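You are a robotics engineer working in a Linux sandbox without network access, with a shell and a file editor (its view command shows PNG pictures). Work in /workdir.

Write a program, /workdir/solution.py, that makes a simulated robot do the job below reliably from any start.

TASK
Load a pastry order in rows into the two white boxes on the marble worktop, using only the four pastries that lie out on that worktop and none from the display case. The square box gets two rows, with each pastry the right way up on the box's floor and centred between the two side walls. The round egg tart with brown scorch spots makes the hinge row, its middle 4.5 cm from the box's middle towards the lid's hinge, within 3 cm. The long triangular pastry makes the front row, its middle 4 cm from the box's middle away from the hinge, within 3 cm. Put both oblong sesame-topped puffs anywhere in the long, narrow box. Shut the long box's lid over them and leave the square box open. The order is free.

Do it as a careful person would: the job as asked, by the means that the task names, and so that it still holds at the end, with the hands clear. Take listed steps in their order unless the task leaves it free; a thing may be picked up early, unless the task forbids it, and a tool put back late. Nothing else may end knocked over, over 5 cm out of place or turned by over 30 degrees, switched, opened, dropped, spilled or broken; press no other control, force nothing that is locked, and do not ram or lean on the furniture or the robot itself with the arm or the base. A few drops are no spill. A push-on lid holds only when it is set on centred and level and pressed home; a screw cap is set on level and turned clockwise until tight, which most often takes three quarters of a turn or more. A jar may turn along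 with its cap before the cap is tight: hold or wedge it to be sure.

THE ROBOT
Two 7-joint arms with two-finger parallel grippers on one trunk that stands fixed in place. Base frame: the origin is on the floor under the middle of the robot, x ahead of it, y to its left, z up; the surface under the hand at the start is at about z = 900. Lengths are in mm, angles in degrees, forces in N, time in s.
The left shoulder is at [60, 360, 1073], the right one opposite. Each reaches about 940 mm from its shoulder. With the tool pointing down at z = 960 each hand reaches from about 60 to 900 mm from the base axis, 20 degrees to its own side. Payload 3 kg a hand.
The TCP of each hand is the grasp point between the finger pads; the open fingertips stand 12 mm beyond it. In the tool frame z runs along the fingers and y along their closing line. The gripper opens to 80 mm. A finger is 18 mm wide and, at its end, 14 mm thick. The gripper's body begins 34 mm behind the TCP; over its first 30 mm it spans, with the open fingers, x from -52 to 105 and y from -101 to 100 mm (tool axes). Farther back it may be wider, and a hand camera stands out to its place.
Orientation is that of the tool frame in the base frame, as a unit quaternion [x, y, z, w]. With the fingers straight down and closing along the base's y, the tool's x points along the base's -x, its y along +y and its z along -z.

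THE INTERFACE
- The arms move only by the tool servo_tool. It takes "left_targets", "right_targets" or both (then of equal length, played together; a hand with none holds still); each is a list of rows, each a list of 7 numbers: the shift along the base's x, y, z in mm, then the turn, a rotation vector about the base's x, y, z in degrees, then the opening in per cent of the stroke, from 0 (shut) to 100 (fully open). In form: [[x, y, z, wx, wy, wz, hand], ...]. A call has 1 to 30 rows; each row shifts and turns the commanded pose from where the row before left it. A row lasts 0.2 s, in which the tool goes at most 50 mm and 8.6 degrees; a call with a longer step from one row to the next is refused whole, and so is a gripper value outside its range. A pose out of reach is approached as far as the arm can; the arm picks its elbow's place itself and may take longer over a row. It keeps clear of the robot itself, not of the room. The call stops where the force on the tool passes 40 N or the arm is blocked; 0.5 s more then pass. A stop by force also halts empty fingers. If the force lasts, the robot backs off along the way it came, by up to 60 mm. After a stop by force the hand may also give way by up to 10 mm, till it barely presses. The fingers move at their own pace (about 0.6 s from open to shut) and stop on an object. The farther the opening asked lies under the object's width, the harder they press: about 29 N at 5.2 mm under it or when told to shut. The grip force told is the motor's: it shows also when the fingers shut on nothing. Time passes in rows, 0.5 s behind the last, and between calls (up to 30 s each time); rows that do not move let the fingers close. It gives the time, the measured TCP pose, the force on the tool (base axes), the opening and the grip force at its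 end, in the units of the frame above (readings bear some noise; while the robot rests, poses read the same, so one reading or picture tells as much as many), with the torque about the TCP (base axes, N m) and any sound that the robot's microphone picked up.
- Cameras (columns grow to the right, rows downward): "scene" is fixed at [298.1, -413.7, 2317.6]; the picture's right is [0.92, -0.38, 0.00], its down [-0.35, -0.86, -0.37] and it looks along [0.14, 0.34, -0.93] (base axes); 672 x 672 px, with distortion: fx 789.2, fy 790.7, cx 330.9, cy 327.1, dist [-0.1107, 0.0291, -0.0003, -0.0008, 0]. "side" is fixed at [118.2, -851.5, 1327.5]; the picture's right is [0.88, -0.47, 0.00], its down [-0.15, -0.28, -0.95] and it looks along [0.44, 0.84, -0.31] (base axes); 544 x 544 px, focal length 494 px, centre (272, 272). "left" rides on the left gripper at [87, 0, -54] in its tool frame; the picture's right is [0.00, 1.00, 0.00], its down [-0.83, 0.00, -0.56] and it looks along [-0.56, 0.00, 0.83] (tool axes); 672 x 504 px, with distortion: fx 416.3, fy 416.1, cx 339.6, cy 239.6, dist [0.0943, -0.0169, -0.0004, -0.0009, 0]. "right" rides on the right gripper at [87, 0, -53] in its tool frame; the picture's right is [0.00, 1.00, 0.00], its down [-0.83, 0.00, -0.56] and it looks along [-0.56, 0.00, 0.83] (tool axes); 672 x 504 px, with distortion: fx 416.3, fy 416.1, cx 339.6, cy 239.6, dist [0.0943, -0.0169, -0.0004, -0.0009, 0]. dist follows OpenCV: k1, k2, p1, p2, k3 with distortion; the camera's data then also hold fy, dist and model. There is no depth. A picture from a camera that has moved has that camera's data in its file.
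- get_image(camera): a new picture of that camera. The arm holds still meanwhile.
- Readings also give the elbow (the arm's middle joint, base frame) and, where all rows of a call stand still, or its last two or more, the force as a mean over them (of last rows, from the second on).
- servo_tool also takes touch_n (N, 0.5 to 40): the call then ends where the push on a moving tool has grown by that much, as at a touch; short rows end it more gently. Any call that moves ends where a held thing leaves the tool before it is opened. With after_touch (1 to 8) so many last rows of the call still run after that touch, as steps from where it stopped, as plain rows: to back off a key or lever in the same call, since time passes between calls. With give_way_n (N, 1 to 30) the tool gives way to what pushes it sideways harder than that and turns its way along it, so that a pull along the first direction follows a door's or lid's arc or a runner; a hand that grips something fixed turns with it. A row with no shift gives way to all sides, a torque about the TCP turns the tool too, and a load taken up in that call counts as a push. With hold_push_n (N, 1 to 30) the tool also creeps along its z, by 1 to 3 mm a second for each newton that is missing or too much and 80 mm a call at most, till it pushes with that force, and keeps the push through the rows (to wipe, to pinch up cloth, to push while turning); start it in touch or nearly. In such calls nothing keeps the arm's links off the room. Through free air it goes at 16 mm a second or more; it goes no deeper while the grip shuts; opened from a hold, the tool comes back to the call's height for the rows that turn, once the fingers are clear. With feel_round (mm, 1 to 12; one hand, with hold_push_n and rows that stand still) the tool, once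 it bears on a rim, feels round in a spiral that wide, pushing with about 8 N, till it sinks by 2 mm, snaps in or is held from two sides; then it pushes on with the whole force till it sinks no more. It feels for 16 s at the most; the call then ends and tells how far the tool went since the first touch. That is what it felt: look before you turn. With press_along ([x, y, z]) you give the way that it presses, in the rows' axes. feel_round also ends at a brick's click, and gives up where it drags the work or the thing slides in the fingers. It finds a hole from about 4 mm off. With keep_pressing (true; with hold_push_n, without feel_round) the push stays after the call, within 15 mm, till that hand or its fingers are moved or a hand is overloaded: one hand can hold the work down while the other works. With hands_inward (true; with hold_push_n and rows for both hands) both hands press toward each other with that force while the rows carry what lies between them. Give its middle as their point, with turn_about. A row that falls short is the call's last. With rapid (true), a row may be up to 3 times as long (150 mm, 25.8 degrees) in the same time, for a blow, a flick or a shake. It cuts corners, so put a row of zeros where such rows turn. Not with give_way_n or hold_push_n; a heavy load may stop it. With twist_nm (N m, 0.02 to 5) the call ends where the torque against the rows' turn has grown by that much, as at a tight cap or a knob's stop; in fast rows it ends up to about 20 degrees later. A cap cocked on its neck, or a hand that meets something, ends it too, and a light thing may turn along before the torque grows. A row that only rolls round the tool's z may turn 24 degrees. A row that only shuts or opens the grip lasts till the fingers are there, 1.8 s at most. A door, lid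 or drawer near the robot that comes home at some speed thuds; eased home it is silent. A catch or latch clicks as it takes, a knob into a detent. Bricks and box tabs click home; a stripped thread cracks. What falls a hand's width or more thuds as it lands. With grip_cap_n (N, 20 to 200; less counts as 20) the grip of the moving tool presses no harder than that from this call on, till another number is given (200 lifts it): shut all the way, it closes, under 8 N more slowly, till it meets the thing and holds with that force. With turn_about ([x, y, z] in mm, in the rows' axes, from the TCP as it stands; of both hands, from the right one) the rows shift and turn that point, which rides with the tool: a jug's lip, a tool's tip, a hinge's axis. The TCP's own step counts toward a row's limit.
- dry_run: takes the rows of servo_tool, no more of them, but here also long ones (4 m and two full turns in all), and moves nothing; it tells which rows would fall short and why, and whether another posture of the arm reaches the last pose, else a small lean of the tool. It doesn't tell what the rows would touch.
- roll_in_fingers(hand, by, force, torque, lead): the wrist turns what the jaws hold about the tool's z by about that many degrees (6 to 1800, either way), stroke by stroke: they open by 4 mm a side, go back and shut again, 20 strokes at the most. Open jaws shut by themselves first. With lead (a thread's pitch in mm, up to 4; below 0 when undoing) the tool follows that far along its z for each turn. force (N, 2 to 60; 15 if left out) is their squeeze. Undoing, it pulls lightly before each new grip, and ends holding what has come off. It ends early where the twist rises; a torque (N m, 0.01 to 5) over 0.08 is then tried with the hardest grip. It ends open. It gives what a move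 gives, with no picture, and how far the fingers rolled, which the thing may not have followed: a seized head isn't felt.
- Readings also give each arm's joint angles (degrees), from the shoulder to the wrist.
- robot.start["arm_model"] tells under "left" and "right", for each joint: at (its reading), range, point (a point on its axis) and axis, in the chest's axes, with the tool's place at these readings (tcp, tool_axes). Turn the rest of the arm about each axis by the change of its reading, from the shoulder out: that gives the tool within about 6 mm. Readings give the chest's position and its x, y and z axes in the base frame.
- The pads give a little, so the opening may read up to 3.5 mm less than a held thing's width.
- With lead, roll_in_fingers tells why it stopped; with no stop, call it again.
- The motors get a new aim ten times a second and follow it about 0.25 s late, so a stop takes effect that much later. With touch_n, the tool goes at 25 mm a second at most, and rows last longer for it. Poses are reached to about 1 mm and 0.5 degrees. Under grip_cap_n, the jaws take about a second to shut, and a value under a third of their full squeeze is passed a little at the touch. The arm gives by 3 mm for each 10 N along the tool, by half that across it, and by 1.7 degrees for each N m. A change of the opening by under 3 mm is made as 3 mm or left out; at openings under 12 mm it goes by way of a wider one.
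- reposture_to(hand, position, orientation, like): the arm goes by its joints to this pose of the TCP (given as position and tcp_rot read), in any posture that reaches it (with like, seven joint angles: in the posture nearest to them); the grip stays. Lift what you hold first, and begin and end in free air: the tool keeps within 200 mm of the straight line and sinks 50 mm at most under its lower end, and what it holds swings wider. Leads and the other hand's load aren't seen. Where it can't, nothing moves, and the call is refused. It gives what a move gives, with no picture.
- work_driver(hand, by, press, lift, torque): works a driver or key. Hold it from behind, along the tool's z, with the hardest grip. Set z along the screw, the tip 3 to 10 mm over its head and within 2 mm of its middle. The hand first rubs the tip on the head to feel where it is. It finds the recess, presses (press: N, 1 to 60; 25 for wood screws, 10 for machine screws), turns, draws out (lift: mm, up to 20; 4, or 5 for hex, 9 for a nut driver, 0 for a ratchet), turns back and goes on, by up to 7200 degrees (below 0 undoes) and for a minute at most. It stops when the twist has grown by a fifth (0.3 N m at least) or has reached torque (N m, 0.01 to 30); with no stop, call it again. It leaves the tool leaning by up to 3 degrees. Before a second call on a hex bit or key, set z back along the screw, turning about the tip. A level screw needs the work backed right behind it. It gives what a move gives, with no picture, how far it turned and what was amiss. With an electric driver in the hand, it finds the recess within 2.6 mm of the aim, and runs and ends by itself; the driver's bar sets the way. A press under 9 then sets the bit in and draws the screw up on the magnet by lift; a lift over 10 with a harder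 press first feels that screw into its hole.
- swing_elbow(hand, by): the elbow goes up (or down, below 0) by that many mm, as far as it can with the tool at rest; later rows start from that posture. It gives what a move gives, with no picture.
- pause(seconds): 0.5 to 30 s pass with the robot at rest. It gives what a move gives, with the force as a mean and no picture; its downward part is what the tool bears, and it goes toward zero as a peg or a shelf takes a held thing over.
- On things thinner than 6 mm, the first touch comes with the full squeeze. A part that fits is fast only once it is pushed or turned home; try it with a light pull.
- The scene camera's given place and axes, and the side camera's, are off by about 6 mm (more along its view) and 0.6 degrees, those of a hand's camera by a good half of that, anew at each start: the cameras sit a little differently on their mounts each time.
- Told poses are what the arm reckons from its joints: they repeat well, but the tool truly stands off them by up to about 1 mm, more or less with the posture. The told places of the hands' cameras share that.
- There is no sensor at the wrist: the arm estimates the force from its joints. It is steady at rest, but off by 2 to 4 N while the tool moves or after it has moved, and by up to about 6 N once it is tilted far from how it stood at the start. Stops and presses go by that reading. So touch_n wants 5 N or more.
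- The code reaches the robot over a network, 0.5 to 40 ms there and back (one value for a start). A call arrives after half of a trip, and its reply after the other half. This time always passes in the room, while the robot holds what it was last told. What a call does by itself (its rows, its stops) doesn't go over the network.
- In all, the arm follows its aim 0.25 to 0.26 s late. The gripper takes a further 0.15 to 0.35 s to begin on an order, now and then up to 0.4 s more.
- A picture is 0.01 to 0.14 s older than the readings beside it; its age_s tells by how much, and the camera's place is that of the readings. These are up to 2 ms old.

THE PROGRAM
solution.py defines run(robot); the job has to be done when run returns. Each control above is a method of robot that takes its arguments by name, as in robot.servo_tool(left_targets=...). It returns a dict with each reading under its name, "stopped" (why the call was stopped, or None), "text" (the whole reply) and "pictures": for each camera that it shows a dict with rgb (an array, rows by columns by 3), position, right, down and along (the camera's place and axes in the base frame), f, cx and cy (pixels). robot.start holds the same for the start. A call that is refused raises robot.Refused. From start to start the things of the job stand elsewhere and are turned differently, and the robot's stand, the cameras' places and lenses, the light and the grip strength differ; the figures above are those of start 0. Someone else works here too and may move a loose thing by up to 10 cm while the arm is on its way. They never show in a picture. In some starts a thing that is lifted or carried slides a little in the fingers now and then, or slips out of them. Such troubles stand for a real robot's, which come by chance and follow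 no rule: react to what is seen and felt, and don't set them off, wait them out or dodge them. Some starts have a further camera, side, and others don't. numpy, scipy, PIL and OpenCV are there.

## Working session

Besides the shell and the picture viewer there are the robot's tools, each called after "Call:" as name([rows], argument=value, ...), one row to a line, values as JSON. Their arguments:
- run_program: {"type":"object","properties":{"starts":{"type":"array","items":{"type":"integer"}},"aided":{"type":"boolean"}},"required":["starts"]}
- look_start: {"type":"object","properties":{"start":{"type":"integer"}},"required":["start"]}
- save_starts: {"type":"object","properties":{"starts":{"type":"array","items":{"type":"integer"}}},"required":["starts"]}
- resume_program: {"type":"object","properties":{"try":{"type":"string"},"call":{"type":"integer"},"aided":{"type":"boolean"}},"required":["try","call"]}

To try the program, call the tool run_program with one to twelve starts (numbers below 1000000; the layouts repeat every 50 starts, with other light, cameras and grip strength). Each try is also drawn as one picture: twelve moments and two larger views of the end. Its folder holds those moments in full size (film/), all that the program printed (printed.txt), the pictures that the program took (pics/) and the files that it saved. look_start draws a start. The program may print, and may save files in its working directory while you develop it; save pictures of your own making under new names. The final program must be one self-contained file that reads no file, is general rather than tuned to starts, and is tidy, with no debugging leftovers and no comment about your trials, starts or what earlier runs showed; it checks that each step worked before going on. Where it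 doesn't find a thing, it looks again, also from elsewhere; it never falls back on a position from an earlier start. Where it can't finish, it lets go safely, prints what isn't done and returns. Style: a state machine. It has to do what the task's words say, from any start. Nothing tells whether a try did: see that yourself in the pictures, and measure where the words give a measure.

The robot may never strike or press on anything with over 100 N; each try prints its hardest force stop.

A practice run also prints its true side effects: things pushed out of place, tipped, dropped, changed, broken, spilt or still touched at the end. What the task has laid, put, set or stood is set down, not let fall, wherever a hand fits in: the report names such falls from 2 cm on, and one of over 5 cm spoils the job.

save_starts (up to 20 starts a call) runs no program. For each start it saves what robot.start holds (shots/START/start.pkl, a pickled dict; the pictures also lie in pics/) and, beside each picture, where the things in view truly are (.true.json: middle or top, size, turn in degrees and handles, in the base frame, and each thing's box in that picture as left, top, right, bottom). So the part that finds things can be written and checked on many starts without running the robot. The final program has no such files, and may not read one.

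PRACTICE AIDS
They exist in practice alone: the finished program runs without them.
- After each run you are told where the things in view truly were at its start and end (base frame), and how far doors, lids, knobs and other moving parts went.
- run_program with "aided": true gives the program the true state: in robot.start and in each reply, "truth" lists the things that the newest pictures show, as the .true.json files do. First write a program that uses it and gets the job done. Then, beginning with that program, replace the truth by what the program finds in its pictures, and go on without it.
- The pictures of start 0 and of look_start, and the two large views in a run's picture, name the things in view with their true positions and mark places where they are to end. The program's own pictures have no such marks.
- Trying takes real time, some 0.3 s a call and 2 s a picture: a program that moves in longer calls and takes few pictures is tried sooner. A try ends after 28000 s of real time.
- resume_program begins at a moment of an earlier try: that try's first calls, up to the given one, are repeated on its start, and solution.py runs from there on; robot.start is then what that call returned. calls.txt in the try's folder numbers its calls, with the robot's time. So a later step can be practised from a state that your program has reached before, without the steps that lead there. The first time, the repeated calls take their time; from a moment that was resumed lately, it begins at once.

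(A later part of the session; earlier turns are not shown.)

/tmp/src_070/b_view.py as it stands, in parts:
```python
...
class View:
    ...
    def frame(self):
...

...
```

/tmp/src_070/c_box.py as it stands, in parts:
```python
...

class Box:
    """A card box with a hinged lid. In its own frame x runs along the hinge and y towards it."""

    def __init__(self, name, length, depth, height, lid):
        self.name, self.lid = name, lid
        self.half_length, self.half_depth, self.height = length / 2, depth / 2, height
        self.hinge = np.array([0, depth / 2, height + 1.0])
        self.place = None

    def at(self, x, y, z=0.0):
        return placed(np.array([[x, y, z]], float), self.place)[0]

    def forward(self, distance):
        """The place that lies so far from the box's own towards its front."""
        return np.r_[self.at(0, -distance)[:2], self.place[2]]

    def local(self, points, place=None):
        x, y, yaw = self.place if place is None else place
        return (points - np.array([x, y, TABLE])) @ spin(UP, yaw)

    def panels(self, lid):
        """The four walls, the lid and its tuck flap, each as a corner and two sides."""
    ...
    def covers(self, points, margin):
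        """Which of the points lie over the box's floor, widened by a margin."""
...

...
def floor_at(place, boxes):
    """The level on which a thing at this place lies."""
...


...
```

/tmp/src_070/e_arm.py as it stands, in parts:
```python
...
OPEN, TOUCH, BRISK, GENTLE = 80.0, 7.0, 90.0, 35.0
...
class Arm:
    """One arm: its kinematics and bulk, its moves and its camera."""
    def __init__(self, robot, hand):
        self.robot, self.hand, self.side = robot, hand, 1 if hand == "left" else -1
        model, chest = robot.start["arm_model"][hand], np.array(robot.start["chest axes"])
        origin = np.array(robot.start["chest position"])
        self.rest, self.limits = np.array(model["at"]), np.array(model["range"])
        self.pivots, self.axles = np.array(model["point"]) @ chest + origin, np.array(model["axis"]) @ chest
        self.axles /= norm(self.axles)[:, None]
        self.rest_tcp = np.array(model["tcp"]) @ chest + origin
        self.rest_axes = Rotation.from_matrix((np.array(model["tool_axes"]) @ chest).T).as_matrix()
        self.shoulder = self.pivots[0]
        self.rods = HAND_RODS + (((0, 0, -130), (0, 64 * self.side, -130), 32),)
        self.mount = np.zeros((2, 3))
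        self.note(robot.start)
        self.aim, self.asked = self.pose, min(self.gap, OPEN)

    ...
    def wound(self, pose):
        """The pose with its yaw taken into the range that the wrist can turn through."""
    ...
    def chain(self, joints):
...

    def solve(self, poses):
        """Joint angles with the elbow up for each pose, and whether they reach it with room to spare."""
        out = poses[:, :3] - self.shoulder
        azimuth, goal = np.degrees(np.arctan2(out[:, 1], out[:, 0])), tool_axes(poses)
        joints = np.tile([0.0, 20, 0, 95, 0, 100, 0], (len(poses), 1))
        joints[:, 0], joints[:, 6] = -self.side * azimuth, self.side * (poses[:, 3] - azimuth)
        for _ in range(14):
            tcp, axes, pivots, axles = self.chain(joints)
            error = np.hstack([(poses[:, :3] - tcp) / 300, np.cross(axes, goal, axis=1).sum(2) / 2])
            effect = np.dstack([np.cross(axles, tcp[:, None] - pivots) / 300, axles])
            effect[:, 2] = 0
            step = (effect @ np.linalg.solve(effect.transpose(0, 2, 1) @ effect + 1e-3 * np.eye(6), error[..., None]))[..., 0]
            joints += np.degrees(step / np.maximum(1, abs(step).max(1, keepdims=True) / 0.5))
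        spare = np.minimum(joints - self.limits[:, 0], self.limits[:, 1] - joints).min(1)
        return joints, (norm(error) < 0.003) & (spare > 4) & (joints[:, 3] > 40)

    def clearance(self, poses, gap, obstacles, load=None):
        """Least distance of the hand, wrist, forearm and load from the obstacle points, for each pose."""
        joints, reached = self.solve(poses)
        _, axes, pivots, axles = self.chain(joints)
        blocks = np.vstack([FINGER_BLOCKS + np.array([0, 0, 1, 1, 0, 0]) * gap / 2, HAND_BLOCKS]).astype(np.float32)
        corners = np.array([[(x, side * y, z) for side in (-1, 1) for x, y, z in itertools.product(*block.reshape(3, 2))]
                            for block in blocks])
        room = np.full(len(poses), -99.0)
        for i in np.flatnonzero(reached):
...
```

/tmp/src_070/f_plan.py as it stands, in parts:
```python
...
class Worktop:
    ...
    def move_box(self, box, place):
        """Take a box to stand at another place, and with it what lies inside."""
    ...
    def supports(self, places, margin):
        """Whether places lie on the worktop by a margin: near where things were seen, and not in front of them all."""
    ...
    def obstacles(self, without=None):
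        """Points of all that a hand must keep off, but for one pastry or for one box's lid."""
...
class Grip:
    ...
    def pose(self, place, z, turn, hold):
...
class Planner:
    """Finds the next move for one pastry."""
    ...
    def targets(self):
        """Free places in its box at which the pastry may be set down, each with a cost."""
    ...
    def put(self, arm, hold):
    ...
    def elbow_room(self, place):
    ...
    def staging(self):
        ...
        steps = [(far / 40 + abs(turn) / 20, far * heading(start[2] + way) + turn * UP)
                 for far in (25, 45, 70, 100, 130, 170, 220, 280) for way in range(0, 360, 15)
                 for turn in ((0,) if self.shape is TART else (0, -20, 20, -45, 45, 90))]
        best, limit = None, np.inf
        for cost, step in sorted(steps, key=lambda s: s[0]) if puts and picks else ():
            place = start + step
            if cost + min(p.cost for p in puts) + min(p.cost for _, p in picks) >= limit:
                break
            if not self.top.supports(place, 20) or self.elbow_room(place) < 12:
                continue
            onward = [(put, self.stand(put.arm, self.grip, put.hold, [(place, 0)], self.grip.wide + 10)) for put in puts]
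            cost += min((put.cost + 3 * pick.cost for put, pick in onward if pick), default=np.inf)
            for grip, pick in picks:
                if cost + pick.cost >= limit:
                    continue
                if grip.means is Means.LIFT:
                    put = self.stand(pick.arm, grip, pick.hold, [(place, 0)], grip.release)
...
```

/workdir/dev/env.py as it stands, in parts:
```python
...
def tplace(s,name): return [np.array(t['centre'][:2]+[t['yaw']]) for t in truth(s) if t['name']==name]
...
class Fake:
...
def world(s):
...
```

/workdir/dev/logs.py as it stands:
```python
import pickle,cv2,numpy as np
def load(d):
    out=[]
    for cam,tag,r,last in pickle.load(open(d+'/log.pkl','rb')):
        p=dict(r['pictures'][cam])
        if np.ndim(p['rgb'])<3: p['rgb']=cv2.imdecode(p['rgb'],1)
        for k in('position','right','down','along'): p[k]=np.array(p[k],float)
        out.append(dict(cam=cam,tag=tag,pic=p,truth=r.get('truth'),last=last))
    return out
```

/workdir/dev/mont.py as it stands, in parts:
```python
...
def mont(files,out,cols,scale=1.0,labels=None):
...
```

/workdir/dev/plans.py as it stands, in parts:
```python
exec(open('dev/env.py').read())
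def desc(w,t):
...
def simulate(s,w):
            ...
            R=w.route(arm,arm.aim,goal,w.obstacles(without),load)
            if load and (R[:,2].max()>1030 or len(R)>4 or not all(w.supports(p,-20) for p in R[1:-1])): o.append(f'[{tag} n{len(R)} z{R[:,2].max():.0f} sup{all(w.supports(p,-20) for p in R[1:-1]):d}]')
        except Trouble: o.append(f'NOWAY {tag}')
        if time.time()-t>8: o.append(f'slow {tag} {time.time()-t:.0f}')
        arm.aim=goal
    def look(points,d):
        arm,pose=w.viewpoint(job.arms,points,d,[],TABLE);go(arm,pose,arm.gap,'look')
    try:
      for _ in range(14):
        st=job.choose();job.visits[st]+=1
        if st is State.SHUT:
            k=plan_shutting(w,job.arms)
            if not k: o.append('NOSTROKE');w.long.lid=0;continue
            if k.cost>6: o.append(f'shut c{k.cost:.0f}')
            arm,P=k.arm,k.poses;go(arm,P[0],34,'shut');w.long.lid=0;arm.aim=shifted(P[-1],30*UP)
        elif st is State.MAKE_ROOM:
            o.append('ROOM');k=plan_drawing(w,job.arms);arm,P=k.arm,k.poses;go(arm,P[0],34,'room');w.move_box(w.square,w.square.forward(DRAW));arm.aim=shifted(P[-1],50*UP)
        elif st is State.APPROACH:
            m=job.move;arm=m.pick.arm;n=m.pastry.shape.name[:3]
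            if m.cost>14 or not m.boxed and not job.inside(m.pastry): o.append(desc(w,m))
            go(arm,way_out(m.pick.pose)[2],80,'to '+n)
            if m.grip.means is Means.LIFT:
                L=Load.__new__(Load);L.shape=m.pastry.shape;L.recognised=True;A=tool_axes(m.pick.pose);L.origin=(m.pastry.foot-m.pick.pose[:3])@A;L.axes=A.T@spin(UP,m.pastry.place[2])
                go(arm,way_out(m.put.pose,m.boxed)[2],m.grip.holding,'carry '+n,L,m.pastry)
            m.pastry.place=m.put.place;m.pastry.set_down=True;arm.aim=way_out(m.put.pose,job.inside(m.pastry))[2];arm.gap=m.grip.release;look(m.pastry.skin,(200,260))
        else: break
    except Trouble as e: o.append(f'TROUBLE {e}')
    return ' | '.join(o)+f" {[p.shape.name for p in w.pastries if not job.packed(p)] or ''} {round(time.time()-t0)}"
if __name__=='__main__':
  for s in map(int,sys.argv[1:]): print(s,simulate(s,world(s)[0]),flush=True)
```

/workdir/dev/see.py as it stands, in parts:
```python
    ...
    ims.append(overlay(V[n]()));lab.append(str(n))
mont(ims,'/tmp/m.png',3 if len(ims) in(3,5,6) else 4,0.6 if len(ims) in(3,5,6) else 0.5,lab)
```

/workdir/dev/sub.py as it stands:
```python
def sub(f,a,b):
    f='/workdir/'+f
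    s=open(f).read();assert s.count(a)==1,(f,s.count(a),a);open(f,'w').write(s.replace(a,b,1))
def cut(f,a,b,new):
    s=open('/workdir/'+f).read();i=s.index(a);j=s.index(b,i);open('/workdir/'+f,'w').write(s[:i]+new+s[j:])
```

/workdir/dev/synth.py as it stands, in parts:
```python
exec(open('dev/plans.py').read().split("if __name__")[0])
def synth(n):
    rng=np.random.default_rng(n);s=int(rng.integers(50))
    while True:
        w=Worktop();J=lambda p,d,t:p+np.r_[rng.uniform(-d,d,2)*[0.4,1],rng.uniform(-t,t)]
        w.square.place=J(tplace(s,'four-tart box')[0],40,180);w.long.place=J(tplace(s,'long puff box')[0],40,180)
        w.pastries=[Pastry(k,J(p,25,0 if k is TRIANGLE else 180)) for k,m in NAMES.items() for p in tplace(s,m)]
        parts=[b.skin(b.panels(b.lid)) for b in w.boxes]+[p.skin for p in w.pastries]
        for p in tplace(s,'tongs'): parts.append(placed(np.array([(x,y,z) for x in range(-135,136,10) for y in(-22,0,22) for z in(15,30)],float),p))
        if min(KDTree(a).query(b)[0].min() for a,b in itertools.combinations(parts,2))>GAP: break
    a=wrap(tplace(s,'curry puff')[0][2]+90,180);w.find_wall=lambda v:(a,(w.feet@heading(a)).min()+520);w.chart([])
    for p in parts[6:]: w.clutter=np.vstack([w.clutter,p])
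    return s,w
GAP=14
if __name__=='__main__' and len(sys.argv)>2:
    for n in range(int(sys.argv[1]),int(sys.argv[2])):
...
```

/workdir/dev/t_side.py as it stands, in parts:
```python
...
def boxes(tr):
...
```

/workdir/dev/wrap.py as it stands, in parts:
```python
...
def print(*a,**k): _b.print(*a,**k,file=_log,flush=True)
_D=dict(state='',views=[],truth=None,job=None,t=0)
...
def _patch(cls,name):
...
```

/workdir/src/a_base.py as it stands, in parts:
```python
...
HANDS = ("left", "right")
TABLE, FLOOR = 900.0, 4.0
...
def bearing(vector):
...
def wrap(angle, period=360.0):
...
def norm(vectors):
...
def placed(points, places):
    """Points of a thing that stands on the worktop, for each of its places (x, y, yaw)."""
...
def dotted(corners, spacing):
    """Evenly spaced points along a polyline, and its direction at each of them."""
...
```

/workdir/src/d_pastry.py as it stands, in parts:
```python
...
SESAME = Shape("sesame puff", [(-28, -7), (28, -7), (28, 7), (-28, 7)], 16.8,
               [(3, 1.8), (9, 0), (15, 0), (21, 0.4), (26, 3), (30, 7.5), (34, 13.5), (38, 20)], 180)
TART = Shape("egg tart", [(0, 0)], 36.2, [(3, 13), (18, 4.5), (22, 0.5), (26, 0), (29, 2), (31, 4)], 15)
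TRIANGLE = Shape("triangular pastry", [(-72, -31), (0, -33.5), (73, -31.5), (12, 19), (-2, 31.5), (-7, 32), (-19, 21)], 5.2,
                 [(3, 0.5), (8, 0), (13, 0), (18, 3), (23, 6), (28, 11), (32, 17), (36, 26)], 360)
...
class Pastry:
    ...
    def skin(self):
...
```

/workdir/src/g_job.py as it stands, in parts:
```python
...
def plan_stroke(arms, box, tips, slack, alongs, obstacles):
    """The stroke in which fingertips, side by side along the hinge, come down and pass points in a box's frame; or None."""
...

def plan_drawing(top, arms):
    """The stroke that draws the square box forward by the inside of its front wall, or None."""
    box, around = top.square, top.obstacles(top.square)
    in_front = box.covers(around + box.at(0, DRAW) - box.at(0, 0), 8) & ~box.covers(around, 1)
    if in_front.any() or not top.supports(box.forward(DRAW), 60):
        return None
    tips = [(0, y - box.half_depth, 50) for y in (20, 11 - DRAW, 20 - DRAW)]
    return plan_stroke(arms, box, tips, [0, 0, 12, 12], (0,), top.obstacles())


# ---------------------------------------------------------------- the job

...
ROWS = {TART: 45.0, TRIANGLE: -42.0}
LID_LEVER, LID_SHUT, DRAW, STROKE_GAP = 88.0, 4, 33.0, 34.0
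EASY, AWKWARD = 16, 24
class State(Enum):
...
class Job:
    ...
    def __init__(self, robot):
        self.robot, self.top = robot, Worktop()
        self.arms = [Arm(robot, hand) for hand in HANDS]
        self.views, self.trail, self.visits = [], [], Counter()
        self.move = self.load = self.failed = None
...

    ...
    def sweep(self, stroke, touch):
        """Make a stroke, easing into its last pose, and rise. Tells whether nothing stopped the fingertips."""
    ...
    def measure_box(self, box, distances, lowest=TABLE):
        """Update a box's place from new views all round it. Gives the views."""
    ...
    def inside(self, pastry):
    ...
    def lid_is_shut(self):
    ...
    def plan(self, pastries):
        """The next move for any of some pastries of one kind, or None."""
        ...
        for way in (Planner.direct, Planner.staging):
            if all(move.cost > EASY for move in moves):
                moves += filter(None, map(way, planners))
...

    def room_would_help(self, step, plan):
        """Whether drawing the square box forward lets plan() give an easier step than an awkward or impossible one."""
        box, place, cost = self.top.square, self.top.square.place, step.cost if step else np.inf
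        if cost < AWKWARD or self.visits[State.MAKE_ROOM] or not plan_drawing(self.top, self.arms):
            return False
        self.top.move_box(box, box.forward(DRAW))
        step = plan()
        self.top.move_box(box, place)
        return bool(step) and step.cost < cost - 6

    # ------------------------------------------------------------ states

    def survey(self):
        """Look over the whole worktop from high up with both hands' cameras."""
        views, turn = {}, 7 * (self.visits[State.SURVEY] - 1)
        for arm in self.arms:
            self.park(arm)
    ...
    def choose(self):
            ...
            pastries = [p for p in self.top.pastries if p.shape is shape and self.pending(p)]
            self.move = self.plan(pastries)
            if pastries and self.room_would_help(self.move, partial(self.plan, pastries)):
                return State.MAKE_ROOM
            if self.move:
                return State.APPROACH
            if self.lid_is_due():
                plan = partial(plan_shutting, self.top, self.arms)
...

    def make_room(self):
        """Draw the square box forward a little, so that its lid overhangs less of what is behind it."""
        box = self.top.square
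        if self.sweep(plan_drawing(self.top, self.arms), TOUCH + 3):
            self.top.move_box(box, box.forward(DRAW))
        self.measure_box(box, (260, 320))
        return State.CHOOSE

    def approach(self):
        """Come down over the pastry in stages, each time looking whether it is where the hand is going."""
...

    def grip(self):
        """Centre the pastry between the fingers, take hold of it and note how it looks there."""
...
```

```bash
cd /workdir; dev/lg 075_start149 0 200 | head -90
```

```text
SURVEY call 0 t=485
 found [('ses', [772.0, -130.0, 92.0]), ('ses', [701.0, -131.0, 90.0]), ('egg', [649.0, 318.0, 58.0]), ('tri', [690.0, 157.0, 173.0])] [array([684., 135., 171.]), array([
CHOOSE call 22 t=512
 move triangular pastry boxed left (0, -5) cost 6.1 7.6 [690. 157. 173.] -> [687.3 155.7 171. ] cpu 2
APPROACH call 22 t=512
 ~28 l [696, 153, 988, -4, 0, -5] n 5 top 1286 off 1.2 0.1 11s gap 80.0 sq 0.1
 sight #29 tri True 0.62 [689.7 156.8 172.7] err [-0.3 -0.2 -0.3] z 922 tilt 0
 >30 l [696, 156, 948, -4, 0, -5] off 0.7 0.2 el 1 F [ 0.4 0.4 -1.2] gap 80.0 sq 0.0
 sight #31 tri True 0.50 [689.6 156.7 172.3] err [-0.4 -0.3 -0.7] z 922 tilt 0
 >32 l [695, 156, 948, -4, 0, -5] off 1.5 0.3 el 1 F [ 0.4 1.3 -0.8] gap 80.0 sq 0.1
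GRIP call 32 t=526
 STOP stopped in row 5 (left hand): the force on the tool changed by as much as was asked; the c
 >33 l [695, 156, 918, -4, 0, -5] off 2.5 0.3 el 1 F [0.7 0.7 0.1] gap 80.0 sq 0.1
 >36 l [696, 155, 947, -4, 0, -5] off 0.1 0.5 el 1 F [ 1.6 1.2 -1. ] gap 74.8 sq 0.0
 sink #51 False 924.8 67.3 5.0 peak 15.2
RELEASE call 51 t=544
 >54 l [696, 155, 947, -4, 0, -5] off 0.6 0.6 el 1 F [ 1.7 1.8 -1.8] gap 77.1 sq 0.1
 >55 l [696, 155, 1002, -4, 0, -5] off 0.4 0.6 el 0 F [ 1. -0.9 -4.1] gap 77.1 sq 0.0
LOCATE call 55 t=550
 ~57 l [676, 172, 1031, 0, 5, 0] n 1 top 1031 off 0.6 0.2 2s gap 77.1 sq 0.1
 in_place #60 True 0.49 [-0.3 -1. 0.2] err [-0.3 -1. 0.2] z 901 tilt 0
 sight #60 tri True 0.75 [689.2 158.2 175.2] err [-0.8 0.2 0.2] z 921 tilt 0
CHOOSE call 60 t=555
 move triangular pastry boxed right (-5, -5) cost 9.7 8.6 [689.2 158.2 175.2] -> [686.9 154.7 351.2] cpu 9
APPROACH call 60 t=555
 ~66 l [350, 650, 1360, 45, 13, 0] n 5 top 1360 off 1.0 0.3 18s gap 80.0 sq 0.1
 ~74 r [579, 120, 1100, -23, 4, -3] n 7 top 1317 off 0.6 0.1 11s gap 79.8 sq 0.0
 ~77 r [692, 154, 990, -1, -5, -5] n 2 top 1045 off 1.1 0.3 4s gap 79.8 sq 0.1
 sight #80 tri True 0.58 [689.9 158.3 175.2] err [-0.1 0.3 0.2] z 921 tilt 0
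 >81 r [696, 158, 950, -1, -5, -5] off 0.8 0.3 el 4 F [-0.5 0.5 1.9] gap 79.8 sq 0.1
 sight #82 tri True 0.61 [689.7 158. 175.2] err [-0.3 0. 0.2] z 921 tilt 0
 >83 r [696, 158, 950, -1, -5, -5] off 0.6 0.3 el 4 F [-0.6 0.4 2.1] gap 79.8 sq 0.0
GRIP call 83 t=592
 >84 r [696, 158, 920, -1, -5, -5] off 1.5 0.3 el 4 F [-0.2 -0.9 4.9] gap 79.8 sq 0.0
 >87 r [696, 158, 947, -1, -5, -5] off 0.6 0.3 el 4 F [ 0.3 0.4 -0.4] gap 74.8 sq 0.1
 sink #103 True 920.4 67.9 2.5 peak 21.9
 pinch 2.58 gap 67.6
CARRY call 108 t=616
 STOP stopped in row 3 (right hand): the held thing left the tool; the commanded pose is now the
 >110 r [696, 158, 936, -1, -5, -5] off 0.6 0.3 el 4 F [ 0.5 -0.6 0.2] gap 67.3 sq 0.0
 pinch 0.02 gap 67.3
PUT_BACK call 115 t=622
 pinch 0.02 gap 67.3
RELEASE call 119 t=626
 >122 r [696, 158, 966, -1, -5, -5] off 0.4 0.3 el 3 F [ 0.3 0. -0.1] gap 77.1 sq 0.0
 >123 r [696, 158, 1021, -1, -5, -5] off 2.1 0.3 el 33 F [-0.8 0.9 0.9] gap 77.1 sq 0.1
 >124 r [696, 158, 1021, -1, -5, -5] off 2.0 0.3 el 33 F [-0.8 0.8 0.8] gap 77.1 sq 0.1
LOCATE call 124 t=632
 ~129 r [645, 146, 1019, 30, -15, 0] n 4 top 1020 off 0.8 0.2 6s gap 77.1 sq 0.1
 in_place #132 True 0.28 [-0.4 1.7 0.4] err [ 0.3 -2.4 0.6] z 901 tilt 0
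 sight #132 tri True 0.54 [692.5 160.7 181.6] err [1.5 1.7 0.6] z 921 tilt 0
CHOOSE call 132 t=640
 move triangular pastry boxed left (25, 5) cost 9.6 16.1 [692.5 160.7 181.6] -> [686.3 156.4 351.6] cpu 18
APPROACH call 132 t=640
 ~134 r [580, 120, 1100, 30, -15, 0] n 1 top 1100 off 0.5 0.0 21s gap 80.0 sq 0.0
 ~137 r [490, 30, 1170, -7, -1, 0] n 2 top 1170 off 0.9 0.2 4s gap 80.0 sq 0.0
 ~147 r [350, -650, 1360, -45, 13, 0] n 9 top 1360 off 1.0 0.1 12s gap 80.0 sq 0.0
 ~156 l [682, 156, 986, -175, 25, 5] n 8 top 1285 off 1.0 0.3 11s gap 80.0 sq 0.1
 sight #157 tri True 0.81 [689.7 158.3 181.4] err [-1.3 -0.7 0.4] z 921 tilt 0
 >158 l [682, 156, 986, -175, 25, 5] off 1.0 0.3 el 1 F [ 1.1 0.8 -1.5] gap 80.0 sq 0.1
CHOOSE call 158 t=688
 move triangular pastry boxed right (8, 5) cost 7.3 9.6 [689.7 158.3 181.4] -> [686.3 156.4 351.6] cpu 9
APPROACH call 158 t=688
 ~167 l [350, 650, 1360, 45, 13, 0] n 8 top 1360 off 0.7 0.2 19s gap 80.0 sq 0.1
 ~176 r [580, 31, 1170, 70, 10, 2] n 8 top 1341 off 0.7 0.2 12s gap 80.0 sq 0.1
 ~179 r [670, 121, 1100, 127, 9, 4] n 2 top 1135 off 0.7 0.2 4s gap 80.0 sq 0.1
 ~182 r [691, 155, 987, 185, 8, 5] n 2 top 1044 off 1.5 0.2 4s gap 80.0 sq 0.0
 sight #183 tri True 0.73 [689.1 158.4 180.6] err [-1.9 -0.6 -0.4] z 921 tilt 0
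 >184 r [695, 158, 948, 184, 8, 5] off 0.6 0.4 el 6 F [ 0.2 -0.5 0.7] gap 80.0 sq 0.2
 sight #185 tri True 0.64 [689.2 158.5 180.4] err [-1.8 -0.5 -0.6] z 921 tilt 0
 >186 r [695, 159, 948, 184, 8, 5] off 1.4 0.3 el 6 F [ 1.4 -0.9 0.7] gap 80.0 sq 0.1
GRIP call 186 t=730
 >187 r [695, 159, 918, 184, 8, 5] off 3.8 0.5 el 2 F [0.1 0.8 5. ] gap 79.8 sq 0.0
 >190 r [696, 160, 948, 184, 8, 5] off 4.0 0.4 el 2 F [ 0.2 -0.1 -0.2] gap 74.8 sq 0.0
 >191 r [696, 160, 948, 184, 8, 5] off 1.0 0.3 el 3 F [-1.6 0.1 0.5] gap 74.8 sq 0.0
```

```bash
cd /workdir && export OMP_NUM_THREADS=1 OPENBLAS_NUM_THREADS=1; dev/lg 075_start149 186 600 x | grep "move\|PUT_BACK\|:"; python - <<'EOF'
import sys;sys.path.insert(0,'dev')
from sub import sub,cut
sub('src/g_job.py',"if all(move.cost > EASY for move in moves):","if all(move.cost > EASY or self.inside(move.pastry) for move in moves):")
EOF
cat > dev/t_inbox.py <<'EOF'
exec(open('dev/plans.py').read().split("if __name__")[0].replace("if m.cost>14 or not m.boxed and not job.inside(m.pastry)","if 1"))
for n in range(int(sys.argv[1]),int(sys.argv[2])):
    rng=np.random.default_rng(n);s=int(rng.integers(50)) if n else 49;w,_=world(s);k=(TRIANGLE,TART,SESAME)[n%3]
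    S=[p for p in w.pastries if p.shape is SESAME];P=[p for p in w.pastries if p.shape is k][0]
    for p,x in zip(S,(-37,37)):
        if p is not P: p.place=np.r_[w.long.at(x,0)[:2],w.long.place[2]+90];p.set_down=True
    if k is not SESAME: w.long.lid=0
    if k is TART: t=w.pastries[-1];t.place=np.r_[w.square.at(0,-40)[:2],w.square.place[2]];t.set_down=True
    w.pastries=[p for p in w.pastries if p.set_down or p is P]
    box=w.long if k is SESAME else w.square
    while True:
        q=rng.uniform(-70,70,2);t=rng.uniform(-180,180);P.place=np.r_[box.at(*q)[:2],box.place[2]+t] if n else np.array([690,157,173.])
        if Planner(w,[],P).elbow_room(P.place)>0 and box.covers(P.foot,-15): break
    print(n,s,k.name[:3],q.round(),round(t),simulate(s,w),flush=True)
EOF
python dev/t_inbox.py 0 15 | sed 's/\[carry[^]]*\]//g'
```

```text
 move triangular pastry boxed left (8, 5) cost 10.1 9.8 [692.9 163.9 190.3] -> [684.2 159.1 351.4] cpu 9
 move triangular pastry boxed left (-5, -5) cost 3.0 8.6 [698.7 160.9 197.5] -> [684.9 161.9 351.7] cpu 2
PUT_BACK call 312 t=875
 move triangular pastry boxed right (-9, -5) cost 3.0 11.1 [697.9 164.7 197.1] -> [684.7 164.8 352.4] cpu 2
 move triangular pastry PUSH left (0, 0) cost 0.5 0.0 [683.5 165.5 531.1] -> [685. 185.5 532.6] cpu 0
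 move egg tart boxed left (-9, 0) cost 0.1 3.1 [649. 318. 58.] -> [676.7 97.7 262.4] cpu 3
Still running in the background as job /tmp/bash_jobs.1000/60bcd0a9c384 (pid 11836).
```

```bash
tail -n +7 /tmp/bash_jobs.1000/60bcd0a9c384/stdout; wc -l /tmp/synth_a.txt; sed 's/\[carry[^]]*\]//g' /tmp/synth_a.txt | grep "\['\|NO\|TROUBLE"
```

```text
0 49 tri [ 19. -32.] -165 tri l0/-5 c14 | tri PUSH21 l0 c1  20
1 23 egg [-33.  35.] -79  ['egg tart'] 43
2 41 ses [-44. -22.] 4   74
3 40 tri [-37.  42.] 30 tri DRAG45 r-5 c25(16,30) | tri PUSH48 r-9 c12  28
4 36 egg [-46.  52.] 16  ['egg tart'] 46
5 33 ses [-48. -13.] -154   54
6 22 tri [-44.  -0.] 93  ['triangular pastry'] 25
7 47 egg [-28.  52.] -178  ['egg tart'] 54
8 35 ses [-48.  -9.] 141   38
9 21 tri [15. -3.] 105 tri l0 c10 | tri PUSH21 l-9 c6  13
10 38 egg [-41.  46.] -126  ['egg tart'] 45
11 6 ses [-48.  -0.] -152   62
12 30 tri [-11. -25.] -119 tri l0 c10 | tri PUSH21 l0 c1  24
13 44 egg [50. 44.] -86  ['egg tart'] 30
14 7 ses [-38.  21.] 170   56
77 /tmp/synth_a.txt
1 (23)  ['sesame puff', 'sesame puff'] 94
8 (35) ses r-13/5 c21(16,1) ['sesame puff'] 56
14 (7)  ['sesame puff', 'sesame puff'] 66
18 (44)  ['sesame puff'] 174
38 (12) tri PUSH21 l-13 c15(4,8) ['sesame puff'] 35
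39 (48)  ['sesame puff'] 48
52 (48) tri l16 c14(14,1) ['sesame puff'] 49
60 (8)  ['sesame puff'] 38
62 (22)  ['sesame puff', 'sesame puff'] 53
69 (2)  ['sesame puff'] 44
```

```bash
cd /workdir && export OMP_NUM_THREADS=1 OPENBLAS_NUM_THREADS=1; cat > /tmp/t2.py <<'EOF'
import sys
exec(open('dev/synth.py').read().split("if __name__=='__main__' and")[0])
def draw(w,label):
    c=w.long.place[:2];sc=0.5;im=np.full((330,380,3),255,np.uint8)
    P=lambda p:np.int32(np.c_[190+(c[1]+70-p[:,1])*sc,150+(c[0]-p[:,0])*sc])
    for b in w.boxes:
        for i,(o,a,d) in enumerate(b.panels(b.lid)[:5]):
            cv2.polylines(im,[P(placed(np.array([o,o+a,o+a+d,o+d]),b.place))],True,(255,0,0) if i>3 else (0,0,0),1,cv2.LINE_AA)
    for p in w.pastries: cv2.fillConvexPoly(im,cv2.convexHull(P(p.skin)),(0,160,255))
    cv2.putText(im,label,(5,20),0,0.6,(0,0,0),1);cv2.rectangle(im,(0,0),(379,329),(0,0,0));return im
def measure(w):
    o,a,d=w.square.panels(115)[4];e=w.long.local(placed(dotted([o+d,o+a+d],5)[0],w.square.place));return round(norm(e[:,:2]).min())
if __name__=='__main__':
    R=sorted((measure(world(s)[0]),s) for s in range(50));print(R[:12])
    F=[1,8,14,18,38,39,52,60,62,69];print([(measure(synth(n)[1]),n) for n in F])
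    mont([draw(synth(n)[1],f'syn {n}') for n in F]+[draw(world(s)[0],f'real {s}') for _,s in R[:6]],'/tmp/m.png',4)
EOF
python /tmp/t2.py
```

```text
[(85, 49), (101, 45), (123, 2), (132, 39), (144, 13), (168, 35), (172, 37), (199, 26), (209, 31), (211, 24), (219, 34), (226, 25)]
[(19, 1), (66, 8), (539, 14), (118, 18), (255, 38), (123, 39), (96, 52), (102, 60), (493, 62), (75, 69)]
```

View /tmp/m.png

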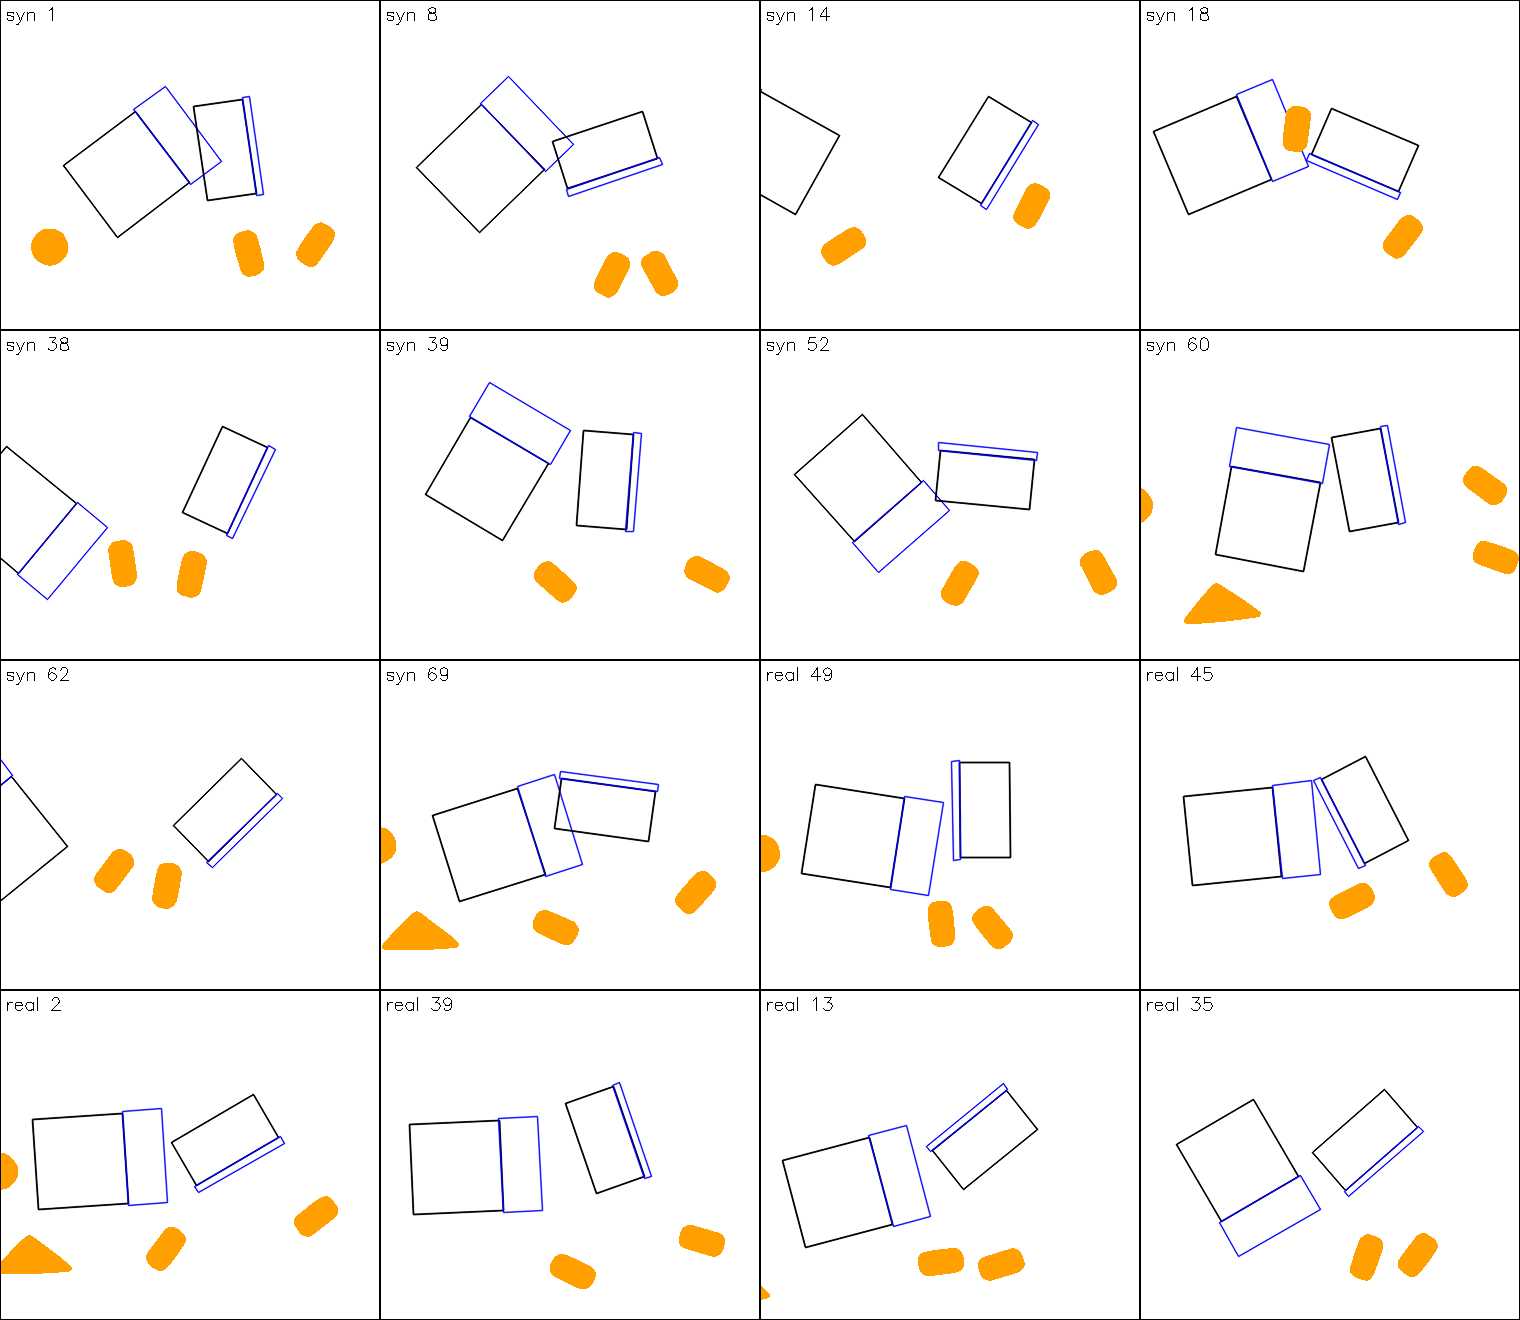

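```bash
cd /workdir && export OMP_NUM_THREADS=1 OPENBLAS_NUM_THREADS=1; cat > /tmp/t3.py <<'EOF'
import sys
exec(open('dev/synth.py').read().split("if __name__=='__main__' and")[0])
def gaps(w):
    f=lambda b,k:b.skin(b.panels(b.lid)[k])[:,:2];d=lambda a,b:round(KDTree(a).query(b)[0].min())
    A,B=f(w.square,slice(4)),f(w.long,slice(4));LA,LB=f(w.square,slice(4,5)),f(w.long,slice(4,5))
    return d(A,B),d(LA,np.vstack([B,LB])),d(LB,A),round(norm(w.square.place[:2]-w.long.place[:2]))
G=np.array([gaps(world(s)[0]) for s in range(50)]);print(np.sort(G,0)[:15].T)
for n in [1,8,18,39,52,60,69]: print(n,gaps(synth(n)[1]))
def facing(w,s):
    r=Fake(s);arms=[Arm(r,h) for h in HANDS];a=min(arms,key=lambda a:norm(a.shoulder[:2]-w.long.place[:2]));v=w.long.place[:2]-a.shoulder[:2]
    return round(norm(v)),round(wrap(w.long.place[2]-90-bearing(v)))
print(sorted([facing(world(s)[0],s)+(s,) for s in range(50) if abs(facing(world(s)[0],s)[1])<80],reverse=True))
print(sorted([facing(world(s)[0],s) for s in range(50)],reverse=True)[:14])
for n in (14,38,62):
    s,w=synth(n);r=Fake(s);arms=[Arm(r,h) for h in HANDS];print(n,facing(w,s))
    P=Planner(w,arms,w.pastries[0])
    for place,_ in P.targets[::3]:
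        print('  ',[(pitch,[int(arms[1].clearance(arms[1].wound(P.grip.pose(place,z,t,(pitch,0)))[None],52,P.obstacles)[0]) for t in (0,) for z in (927,1012)]) for pitch in (-5,-9,-13,-18)])
EOF
python /tmp/t3.py
```

```text
[[ 18  21  49  55  56  56  59  64  65  66  70  74  82  86  94]
 [  5  16  18  19  27  49  61  73  76  79  88  90  99 103 105]
 [  5  47  49  51  52  55  61  62  83  83  84  88  91  95  95]
 [214 220 223 231 239 245 247 258 259 265 266 269 270 270 288]]
1 (30, 1, 131, 203)
8 (33, 0, 59, 252)
18 (93, 3, 80, 305)
39 (66, 28, 166, 237)
52 (30, 1, 67, 253)
60 (39, 8, 140, 209)
69 (46, 1, 85, 243)
[(717, 56, 2), (713, -41, 3), (700, 21, 35), (691, -36, 25), (683, -61, 14), (678, -25, 15), (653, 40, 36), (651, -10, 32), (636, -49, 8), (634, 30, 16), (623, -47, 29), (618, -77, 45), (613, -5, 1), (599, 69, 4), (596, -70, 12), (581, 28, 38), (570, 50, 10)]
[(742, -145), (725, -169), (717, 56), (717, -110), (714, -108), (713, -41), (712, 170), (700, 21), (698, -108), (697, -87), (691, -36), (684, -114), (683, -61), (681, 87)]
14 (606, 51)
   [(-5, [-99, -99]), (-9, [-99, -99]), (-13, [-99, -99]), (-18, [-99, -99])]
   [(-5, [-99, -99]), (-9, [-99, -99]), (-13, [-99, -99]), (-18, [-99, -99])]
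38 (601, 54)
   [(-5, [-99, -99]), (-9, [-99, -99]), (-13, [-99, -99]), (-18, [-99, -99])]
   [(-5, [-99, -99]), (-9, [-99, -99]), (-13, [-99, -99]), (-18, [-99, -99])]
62 (565, 41)
   [(-5, [-99, -99]), (-9, [-99, -99]), (-13, [-99, -99]), (-18, [-99, -99])]
   [(-5, [-99, -99]), (-9, [-99, -99]), (-13, [-99, -99]), (-18, [-99, -99])]
```

```bash
cd /workdir && export OMP_NUM_THREADS=1 OPENBLAS_NUM_THREADS=1; cat > /tmp/t4.py <<'EOF'
import sys,inspect
exec(open('dev/env.py').read())
src=open('src/e_arm.py').read();i=src.index('    def solve');j=src.index('    def clearance')
import textwrap
exec(textwrap.dedent(src[i:j]).replace('def solve(self, poses)','def solve(self, poses,q3)').replace('20, 0, 95','20, q3, 95'))
w,arms=world(0)
for a in arms:
  print(a.hand,a.limits.tolist())
  for r in (400,500,600,700):
    for pitch in (0,-13):
      o=[]
      for q3 in (-60,-40,-20,0,20,40,60):
        p=a.wound(np.r_[a.shoulder[:2]+[r,0],930,-a.side*60+180*0,pitch,0]);p[3]=a.side*(a.limits[6].mean()+165)
        q,ok=solve(a,p[None],q3);t,_,piv,_=a.chain(q);o.append(f"{q[0,6]:5.0f}{'' if norm(t[0]-p[:3])<2 else '!'}({piv[0,3,1]-a.shoulder[1]:4.0f},{piv[0,3,2]:.0f})")
      print(r,pitch,*o)
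EOF
python /tmp/t4.py
```

```text
left [[-164.0, 164.0], [-99.0, 99.0], [-164.0, 164.0], [6.0, 174.0], [-164.0, 164.0], [-33.0, 179.0], [-209.0, 119.0]]
400 0   140( 100,1383)   131(  52,1395)   125(  23,1398)   120(  -0,1399)   115( -23,1398)   109( -52,1395)   100(-100,1383)
400 -13   147(  71,1389)   141(  35,1395)   137(  14,1397)   135(  -2,1397)   132( -19,1397)   128( -40,1395)   120( -78,1388)
500 0   112( -40,1380)   116( -19,1382)   118(  -8,1382)   120(  -0,1382)   122(   8,1382)   124(  19,1382)   128(  40,1380)
500 -13   121( -70,1370)   127( -38,1375)   130( -20,1376)   133(  -6,1376)   135(   8,1376)   138(  26,1374)   144(  59,1369)
600 0    96(-134,1310)   106( -73,1336)   114( -32,1344)   120(  -0,1346)   126(  32,1344)   134(  73,1336)   144( 134,1310)
600 -13   105(-150,1293)   117( -87,1323)   125( -44,1333)   131(  -9,1335)   136(  26,1333)   143(  67,1323)   151( 125,1294)
700 0    95(-140,1227)   104( -89,1264)   112( -43,1281)   120(  -0,1285)   128(  43,1281)   136(  89,1264)   145( 140,1227)
700 -13   103(-144,1207)   112( -98,1244)   121( -53,1261)   128( -12,1265)   135(  28,1260)   141(  70,1243)   148( 111,1210)
right [[-164.0, 164.0], [-99.0, 99.0], [-164.0, 164.0], [6.0, 174.0], [-164.0, 164.0], [-33.0, 179.0], [-209.0, 119.0]]
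400 0   140(-100,1383)   131( -52,1395)   125( -23,1398)   120(  -0,1399)   115(  23,1398)   109(  52,1395)   100( 100,1383)
400 -13   147( -71,1389)   141( -35,1395)   137( -14,1397)   135(   2,1397)   132(  19,1397)   128(  40,1395)   120(  78,1388)
500 0   112(  40,1380)   116(  19,1382)   118(   8,1382)   120(  -0,1382)   122(  -8,1382)   124( -19,1382)   128( -40,1380)
500 -13   121(  70,1370)   127(  38,1375)   130(  20,1376)   133(   6,1376)   135(  -8,1376)   138( -26,1374)   144( -59,1369)
600 0    96( 134,1310)   106(  73,1336)   114(  32,1344)   120(  -0,1346)   126( -32,1344)   134( -73,1336)   144(-134,1310)
600 -13   105( 150,1293)   117(  87,1323)   125(  44,1333)   131(   9,1335)   136( -26,1333)   143( -68,1323)   151(-126,1294)
700 0    95( 140,1227)   104(  89,1264)   112(  43,1281)   120(  -0,1285)   128( -43,1281)   136( -89,1264)   145(-140,1227)
700 -13   103( 144,1207)   112(  98,1244)   121(  53,1261)   128(  12,1265)   135( -28,1260)   141( -70,1243)   148(-111,1210)
```

```bash
cd /workdir && export OMP_NUM_THREADS=1 OPENBLAS_NUM_THREADS=1; wc -l /tmp/synth_a.txt; sed 's/\[carry[^]]*\]//g' /tmp/synth_a.txt | grep "\['\|NO\|TROUBLE" | tail -n +11; pkill -f dev/synth.py; cp -r src /tmp/src_075; python - <<'EOF'
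import sys;sys.path.insert(0,'dev')
from sub import sub,cut
f='src/g_job.py'
cut(f,'def plan_drawing','# ---------------------------------------------------------------- the job','''def plan_drawing(top, arms, box, way):
    """The stroke that draws a box a little one way, given in its own frame, by the inside of a wall; or None."""
    around, goal = top.obstacles(box), box.drawn(way)
    in_the_way = box.covers(around - (goal - box.place), 8) & ~box.covers(around, 1)
    if in_the_way.any() or not top.supports(goal, 60):
        return None
    contact = np.multiply(way, (box.half_length - STROKE_GAP / 2 - 17, box.half_depth - 11))
    tips = [(*(contact + np.multiply(way, far)), box.height) for far in (-9, DRAW, DRAW - 9)]
    return plan_stroke(arms, box, tips, [0, 0, 12, 12], (0,), top.obstacles())


''')
cut(f,'    def room_would_help','    # ------------------------------------------------------------ states','''    def room_would_help(self, step, plan):
        """Whether drawing a box aside lets plan() give an easier step than an awkward or impossible one."""
        cost = step.cost if step else np.inf
        for box, way in itertools.product(self.top.boxes, ((0, -1), (1, 0), (-1, 0))):
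            if cost > AWKWARD and box not in dict(self.drawings) and plan_drawing(self.top, self.arms, box, way):
                place = box.place
                self.top.move_box(box, box.drawn(way))
                step = plan()
                self.top.move_box(box, place)
                if step and step.cost < cost - 6:
                    self.drawings.append((box, way))
                    return True
        return False

''')
cut(f,'    def make_room','    def approach','''    def make_room(self):
        """Draw a box aside a little, so that a lid is less in the way; no box is drawn twice."""
        box, way = self.drawings[-1]
        if self.sweep(plan_drawing(self.top, self.arms, box, way), TOUCH + 3):
            self.top.move_box(box, box.drawn(way))
        self.measure_box(box, (260, 320))
        return State.CHOOSE

''')
sub(f,"self.views, self.trail, self.visits = [], [], Counter()","self.views, self.trail, self.drawings, self.visits = [], [], [], Counter()")
sub(f,"LID_LEVER, LID_SHUT, DRAW, STROKE_GAP = 88.0, 4, 33.0, 34.0","LID_LEVER, LID_SHUT, STROKE_GAP = 88.0, 4, 34.0")
cut('src/c_box.py','    def forward','    def local','''    def drawn(self, way):
        """The box's place once it has been drawn one way, given in its own frame."""
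        return np.r_[self.at(*np.multiply(way, DRAW))[:2], self.place[2]]

''')
sub('src/c_box.py','''boxes

class Box:''','''boxes

DRAW = 33.0


class Box:''')
f='src/e_arm.py'
sub(f,'''        for _ in range(14):
            tcp, axes''','''        locked = np.full(len(poses), 2)
        for i in range(24 if self.may_swivel else 14):
            if i == 14:  # Where the wrist cannot wind far enough, the elbow swivels aside instead.
                wrist = np.clip(joints[:, 6], *(self.limits[6] + [6, -6]))
                locked[wrist != joints[:, 6]], joints[:, 6] = 6, wrist
            tcp, axes''')
sub(f,"effect[:, 2] = 0","effect[np.arange(len(poses)), locked] = 0")
sub(f,"(spare > 4) & (joints[:, 3] > 40)","(spare > 4) & (joints[:, 3] > 40) & (abs(joints[:, 2]) < 75)")
sub(f,"self.mount = np.zeros((2, 3))","self.mount, self.may_swivel = np.zeros((2, 3)), False")
f='src/g_job.py'
sub(f,'''            self.move = self.plan(pastries)
''','''            self.move = self.plan(pastries)
            if pastries and not self.move and not self.arms[0].may_swivel:
                for arm in self.arms:
                    arm.may_swivel = True
                return State.CHOOSE
''')
sub('src/f_plan.py',"self.elbow_room(place) < 12:","self.elbow_room(place) < (12 if floor_at(place, self.top.boxes) == TABLE else 7):")
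sub('dev/plans.py',"o.append('ROOM');k=plan_drawing(w,job.arms);","box,way=job.drawings[-1];o.append(f'ROOM {box.name[:4]}{way}');k=plan_drawing(w,job.arms,box,way);")
sub('dev/plans.py',"w.move_box(w.square,w.square.forward(DRAW))","w.move_box(box,box.drawn(way))")
sub('dev/plans.py',"        else: break\n","        elif st is State.CHOOSE: o.append('SWIVEL')\n        else: break\n")
sub('dev/synth.py',"range(int(sys.argv[1]),int(sys.argv[2])):","range(int(sys.argv[1]),int(sys.argv[2])) if len(sys.argv)==3 else map(int,sys.argv[1:]):")
EOF
(timeout 570 python dev/synth.py 14 38 62 39 60 > /tmp/s1.txt &  timeout 570 python dev/synth.py 8 52 69 1 18 > /tmp/s2.txt; wait); cat /tmp/s1.txt /tmp/s2.txt
```

```text
81 /tmp/synth_a.txt
78 (36) ROOM ['sesame puff'] 55
14 (7) SWIVEL | ses DRAG70 r0 c15(25,30) | [carry ses n5 z1015 sup1] | [carry egg n5 z1016 sup1]  65
38 (12) SWIVEL | tri PUSH21 l-13 c15(4,8)  26
62 (22) SWIVEL | [carry ses n5 z1015 sup1]  34
39 (48) [carry ses n5 z1015 sup1] | SWIVEL | ROOM squa(-1, 0)  50
60 (8) [carry ses n6 z1018 sup1] | SWIVEL | ROOM long(1, 0) | [carry ses n5 z1100 sup1]  43
8 (35) ses r-13/5 c21(16,1) | SWIVEL ['sesame puff'] 93
52 (48) SWIVEL | ROOM squa(1, 0)  45
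69 (2) SWIVEL ['sesame puff'] 80
1 (23) SWIVEL ['sesame puff', 'sesame puff'] 214
```

```bash
cd /workdir && export OMP_NUM_THREADS=1 OPENBLAS_NUM_THREADS=1
python - <<'EOF'
import sys;sys.path.insert(0,'dev')
from sub import sub,cut
sub('dev/synth.py',"combinations(parts,2))>GAP: break","combinations(parts,2))>GAP and KDTree(parts[0][:,:2]).query(parts[1][:,:2])[0].min()>5: break")
sub('dev/synth.py',"GAP=14","GAP=16")
EOF
cat > /tmp/t5.py <<'EOF'
exec(open('dev/env.py').read())
for s in range(50):
    w,arms=world(s)
    for a in arms:
        a.may_swivel=True;P=Planner(w,[a],w.pastries[0]);p=P.put(a,(-13,0))
        if p:
            q=a.solve(p.pose[None])[0][0]
            if abs(q[2])>1: print(s,a.hand,q.round(),round(norm(p.pose[:2]-a.shoulder[:2])))
EOF
python /tmp/t5.py
```

```text
4 right [ 41.  28. -23. 103.  -2.  56. 113.] 634
5 right [ 73.  38. -43.  96.  16.  62. 113.] 649
6 left [ 43.  46.  -5.  71.  -9.  68. 113.] 736
8 left [ 62.  49. -56.  89.  31.  70. 113.] 664
24 left [ 73.  63. -63.  71.  42.  81. 113.] 712
33 left [ 64.  52. -22.  63.   5.  73. 113.] 748
36 right [   4.   31.   25.   97.  -22.   67. -203.] 630
42 left [ 73.  58. -56.  72.  35.  77. 113.] 713
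44 left [  18.   43.   29.   79.  -28.   75. -203.] 689
```

```bash
cd /workdir && export OMP_NUM_THREADS=1 OPENBLAS_NUM_THREADS=1; python - <<'EOF'
exec(open('dev/env.py').read())
K={s:tplace(s,'long puff box')[0][:2].tolist() for s in (5,8,24,36,42,44,0,1,3,14)}
open('dev/force.py','w').write(f'''
_K={K}
_ARM={{5:1,8:0,24:0,36:1,42:0,44:0}};_DRAW={{0:[(0,(1,0)),(1,(-1,0))],1:[(0,(-1,0)),(1,(0,-1))],3:[(1,(1,0)),(0,(0,-1))],14:[(1,(1,0)),(0,(1,0))]}}
@_patch(Job,'plan')
def _(old,self,pastries):
    s=min(_K,key=lambda k:math.dist(_K[k],self.top.long.place[:2]));arms=self.arms
    if s in _ARM and pastries and pastries[0].shape is SESAME: self.arms=[arms[_ARM[s]]]
    try: return old(self,pastries)
    finally: self.arms=arms
@_patch(Job,'choose')
def _(old,self):
    s=_D.setdefault('s',min(_K,key=lambda k:math.dist(_K[k],self.top.long.place[:2])))
    while _DRAW.get(s) and (s in(0,1) or self.visits[State.SET_DOWN]):
        i,way=_DRAW[s].pop(0);box=self.top.boxes[i];k=plan_drawing(self.top,self.arms,box,way);print('DRAW',box.name,way,k and (k.cost,k.poses[1]))
        if k: self.drawings.append((box,way));return State.MAKE_ROOM
    if self.lid_is_shut() and s in _DRAW: return State.FINISH
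    return old(self)
''')
EOF
dev/mk "$(cat dev/force.py)"
```

```text
undefined {'col', 'trouble', 'tocsr'} unused set() long []
built
```

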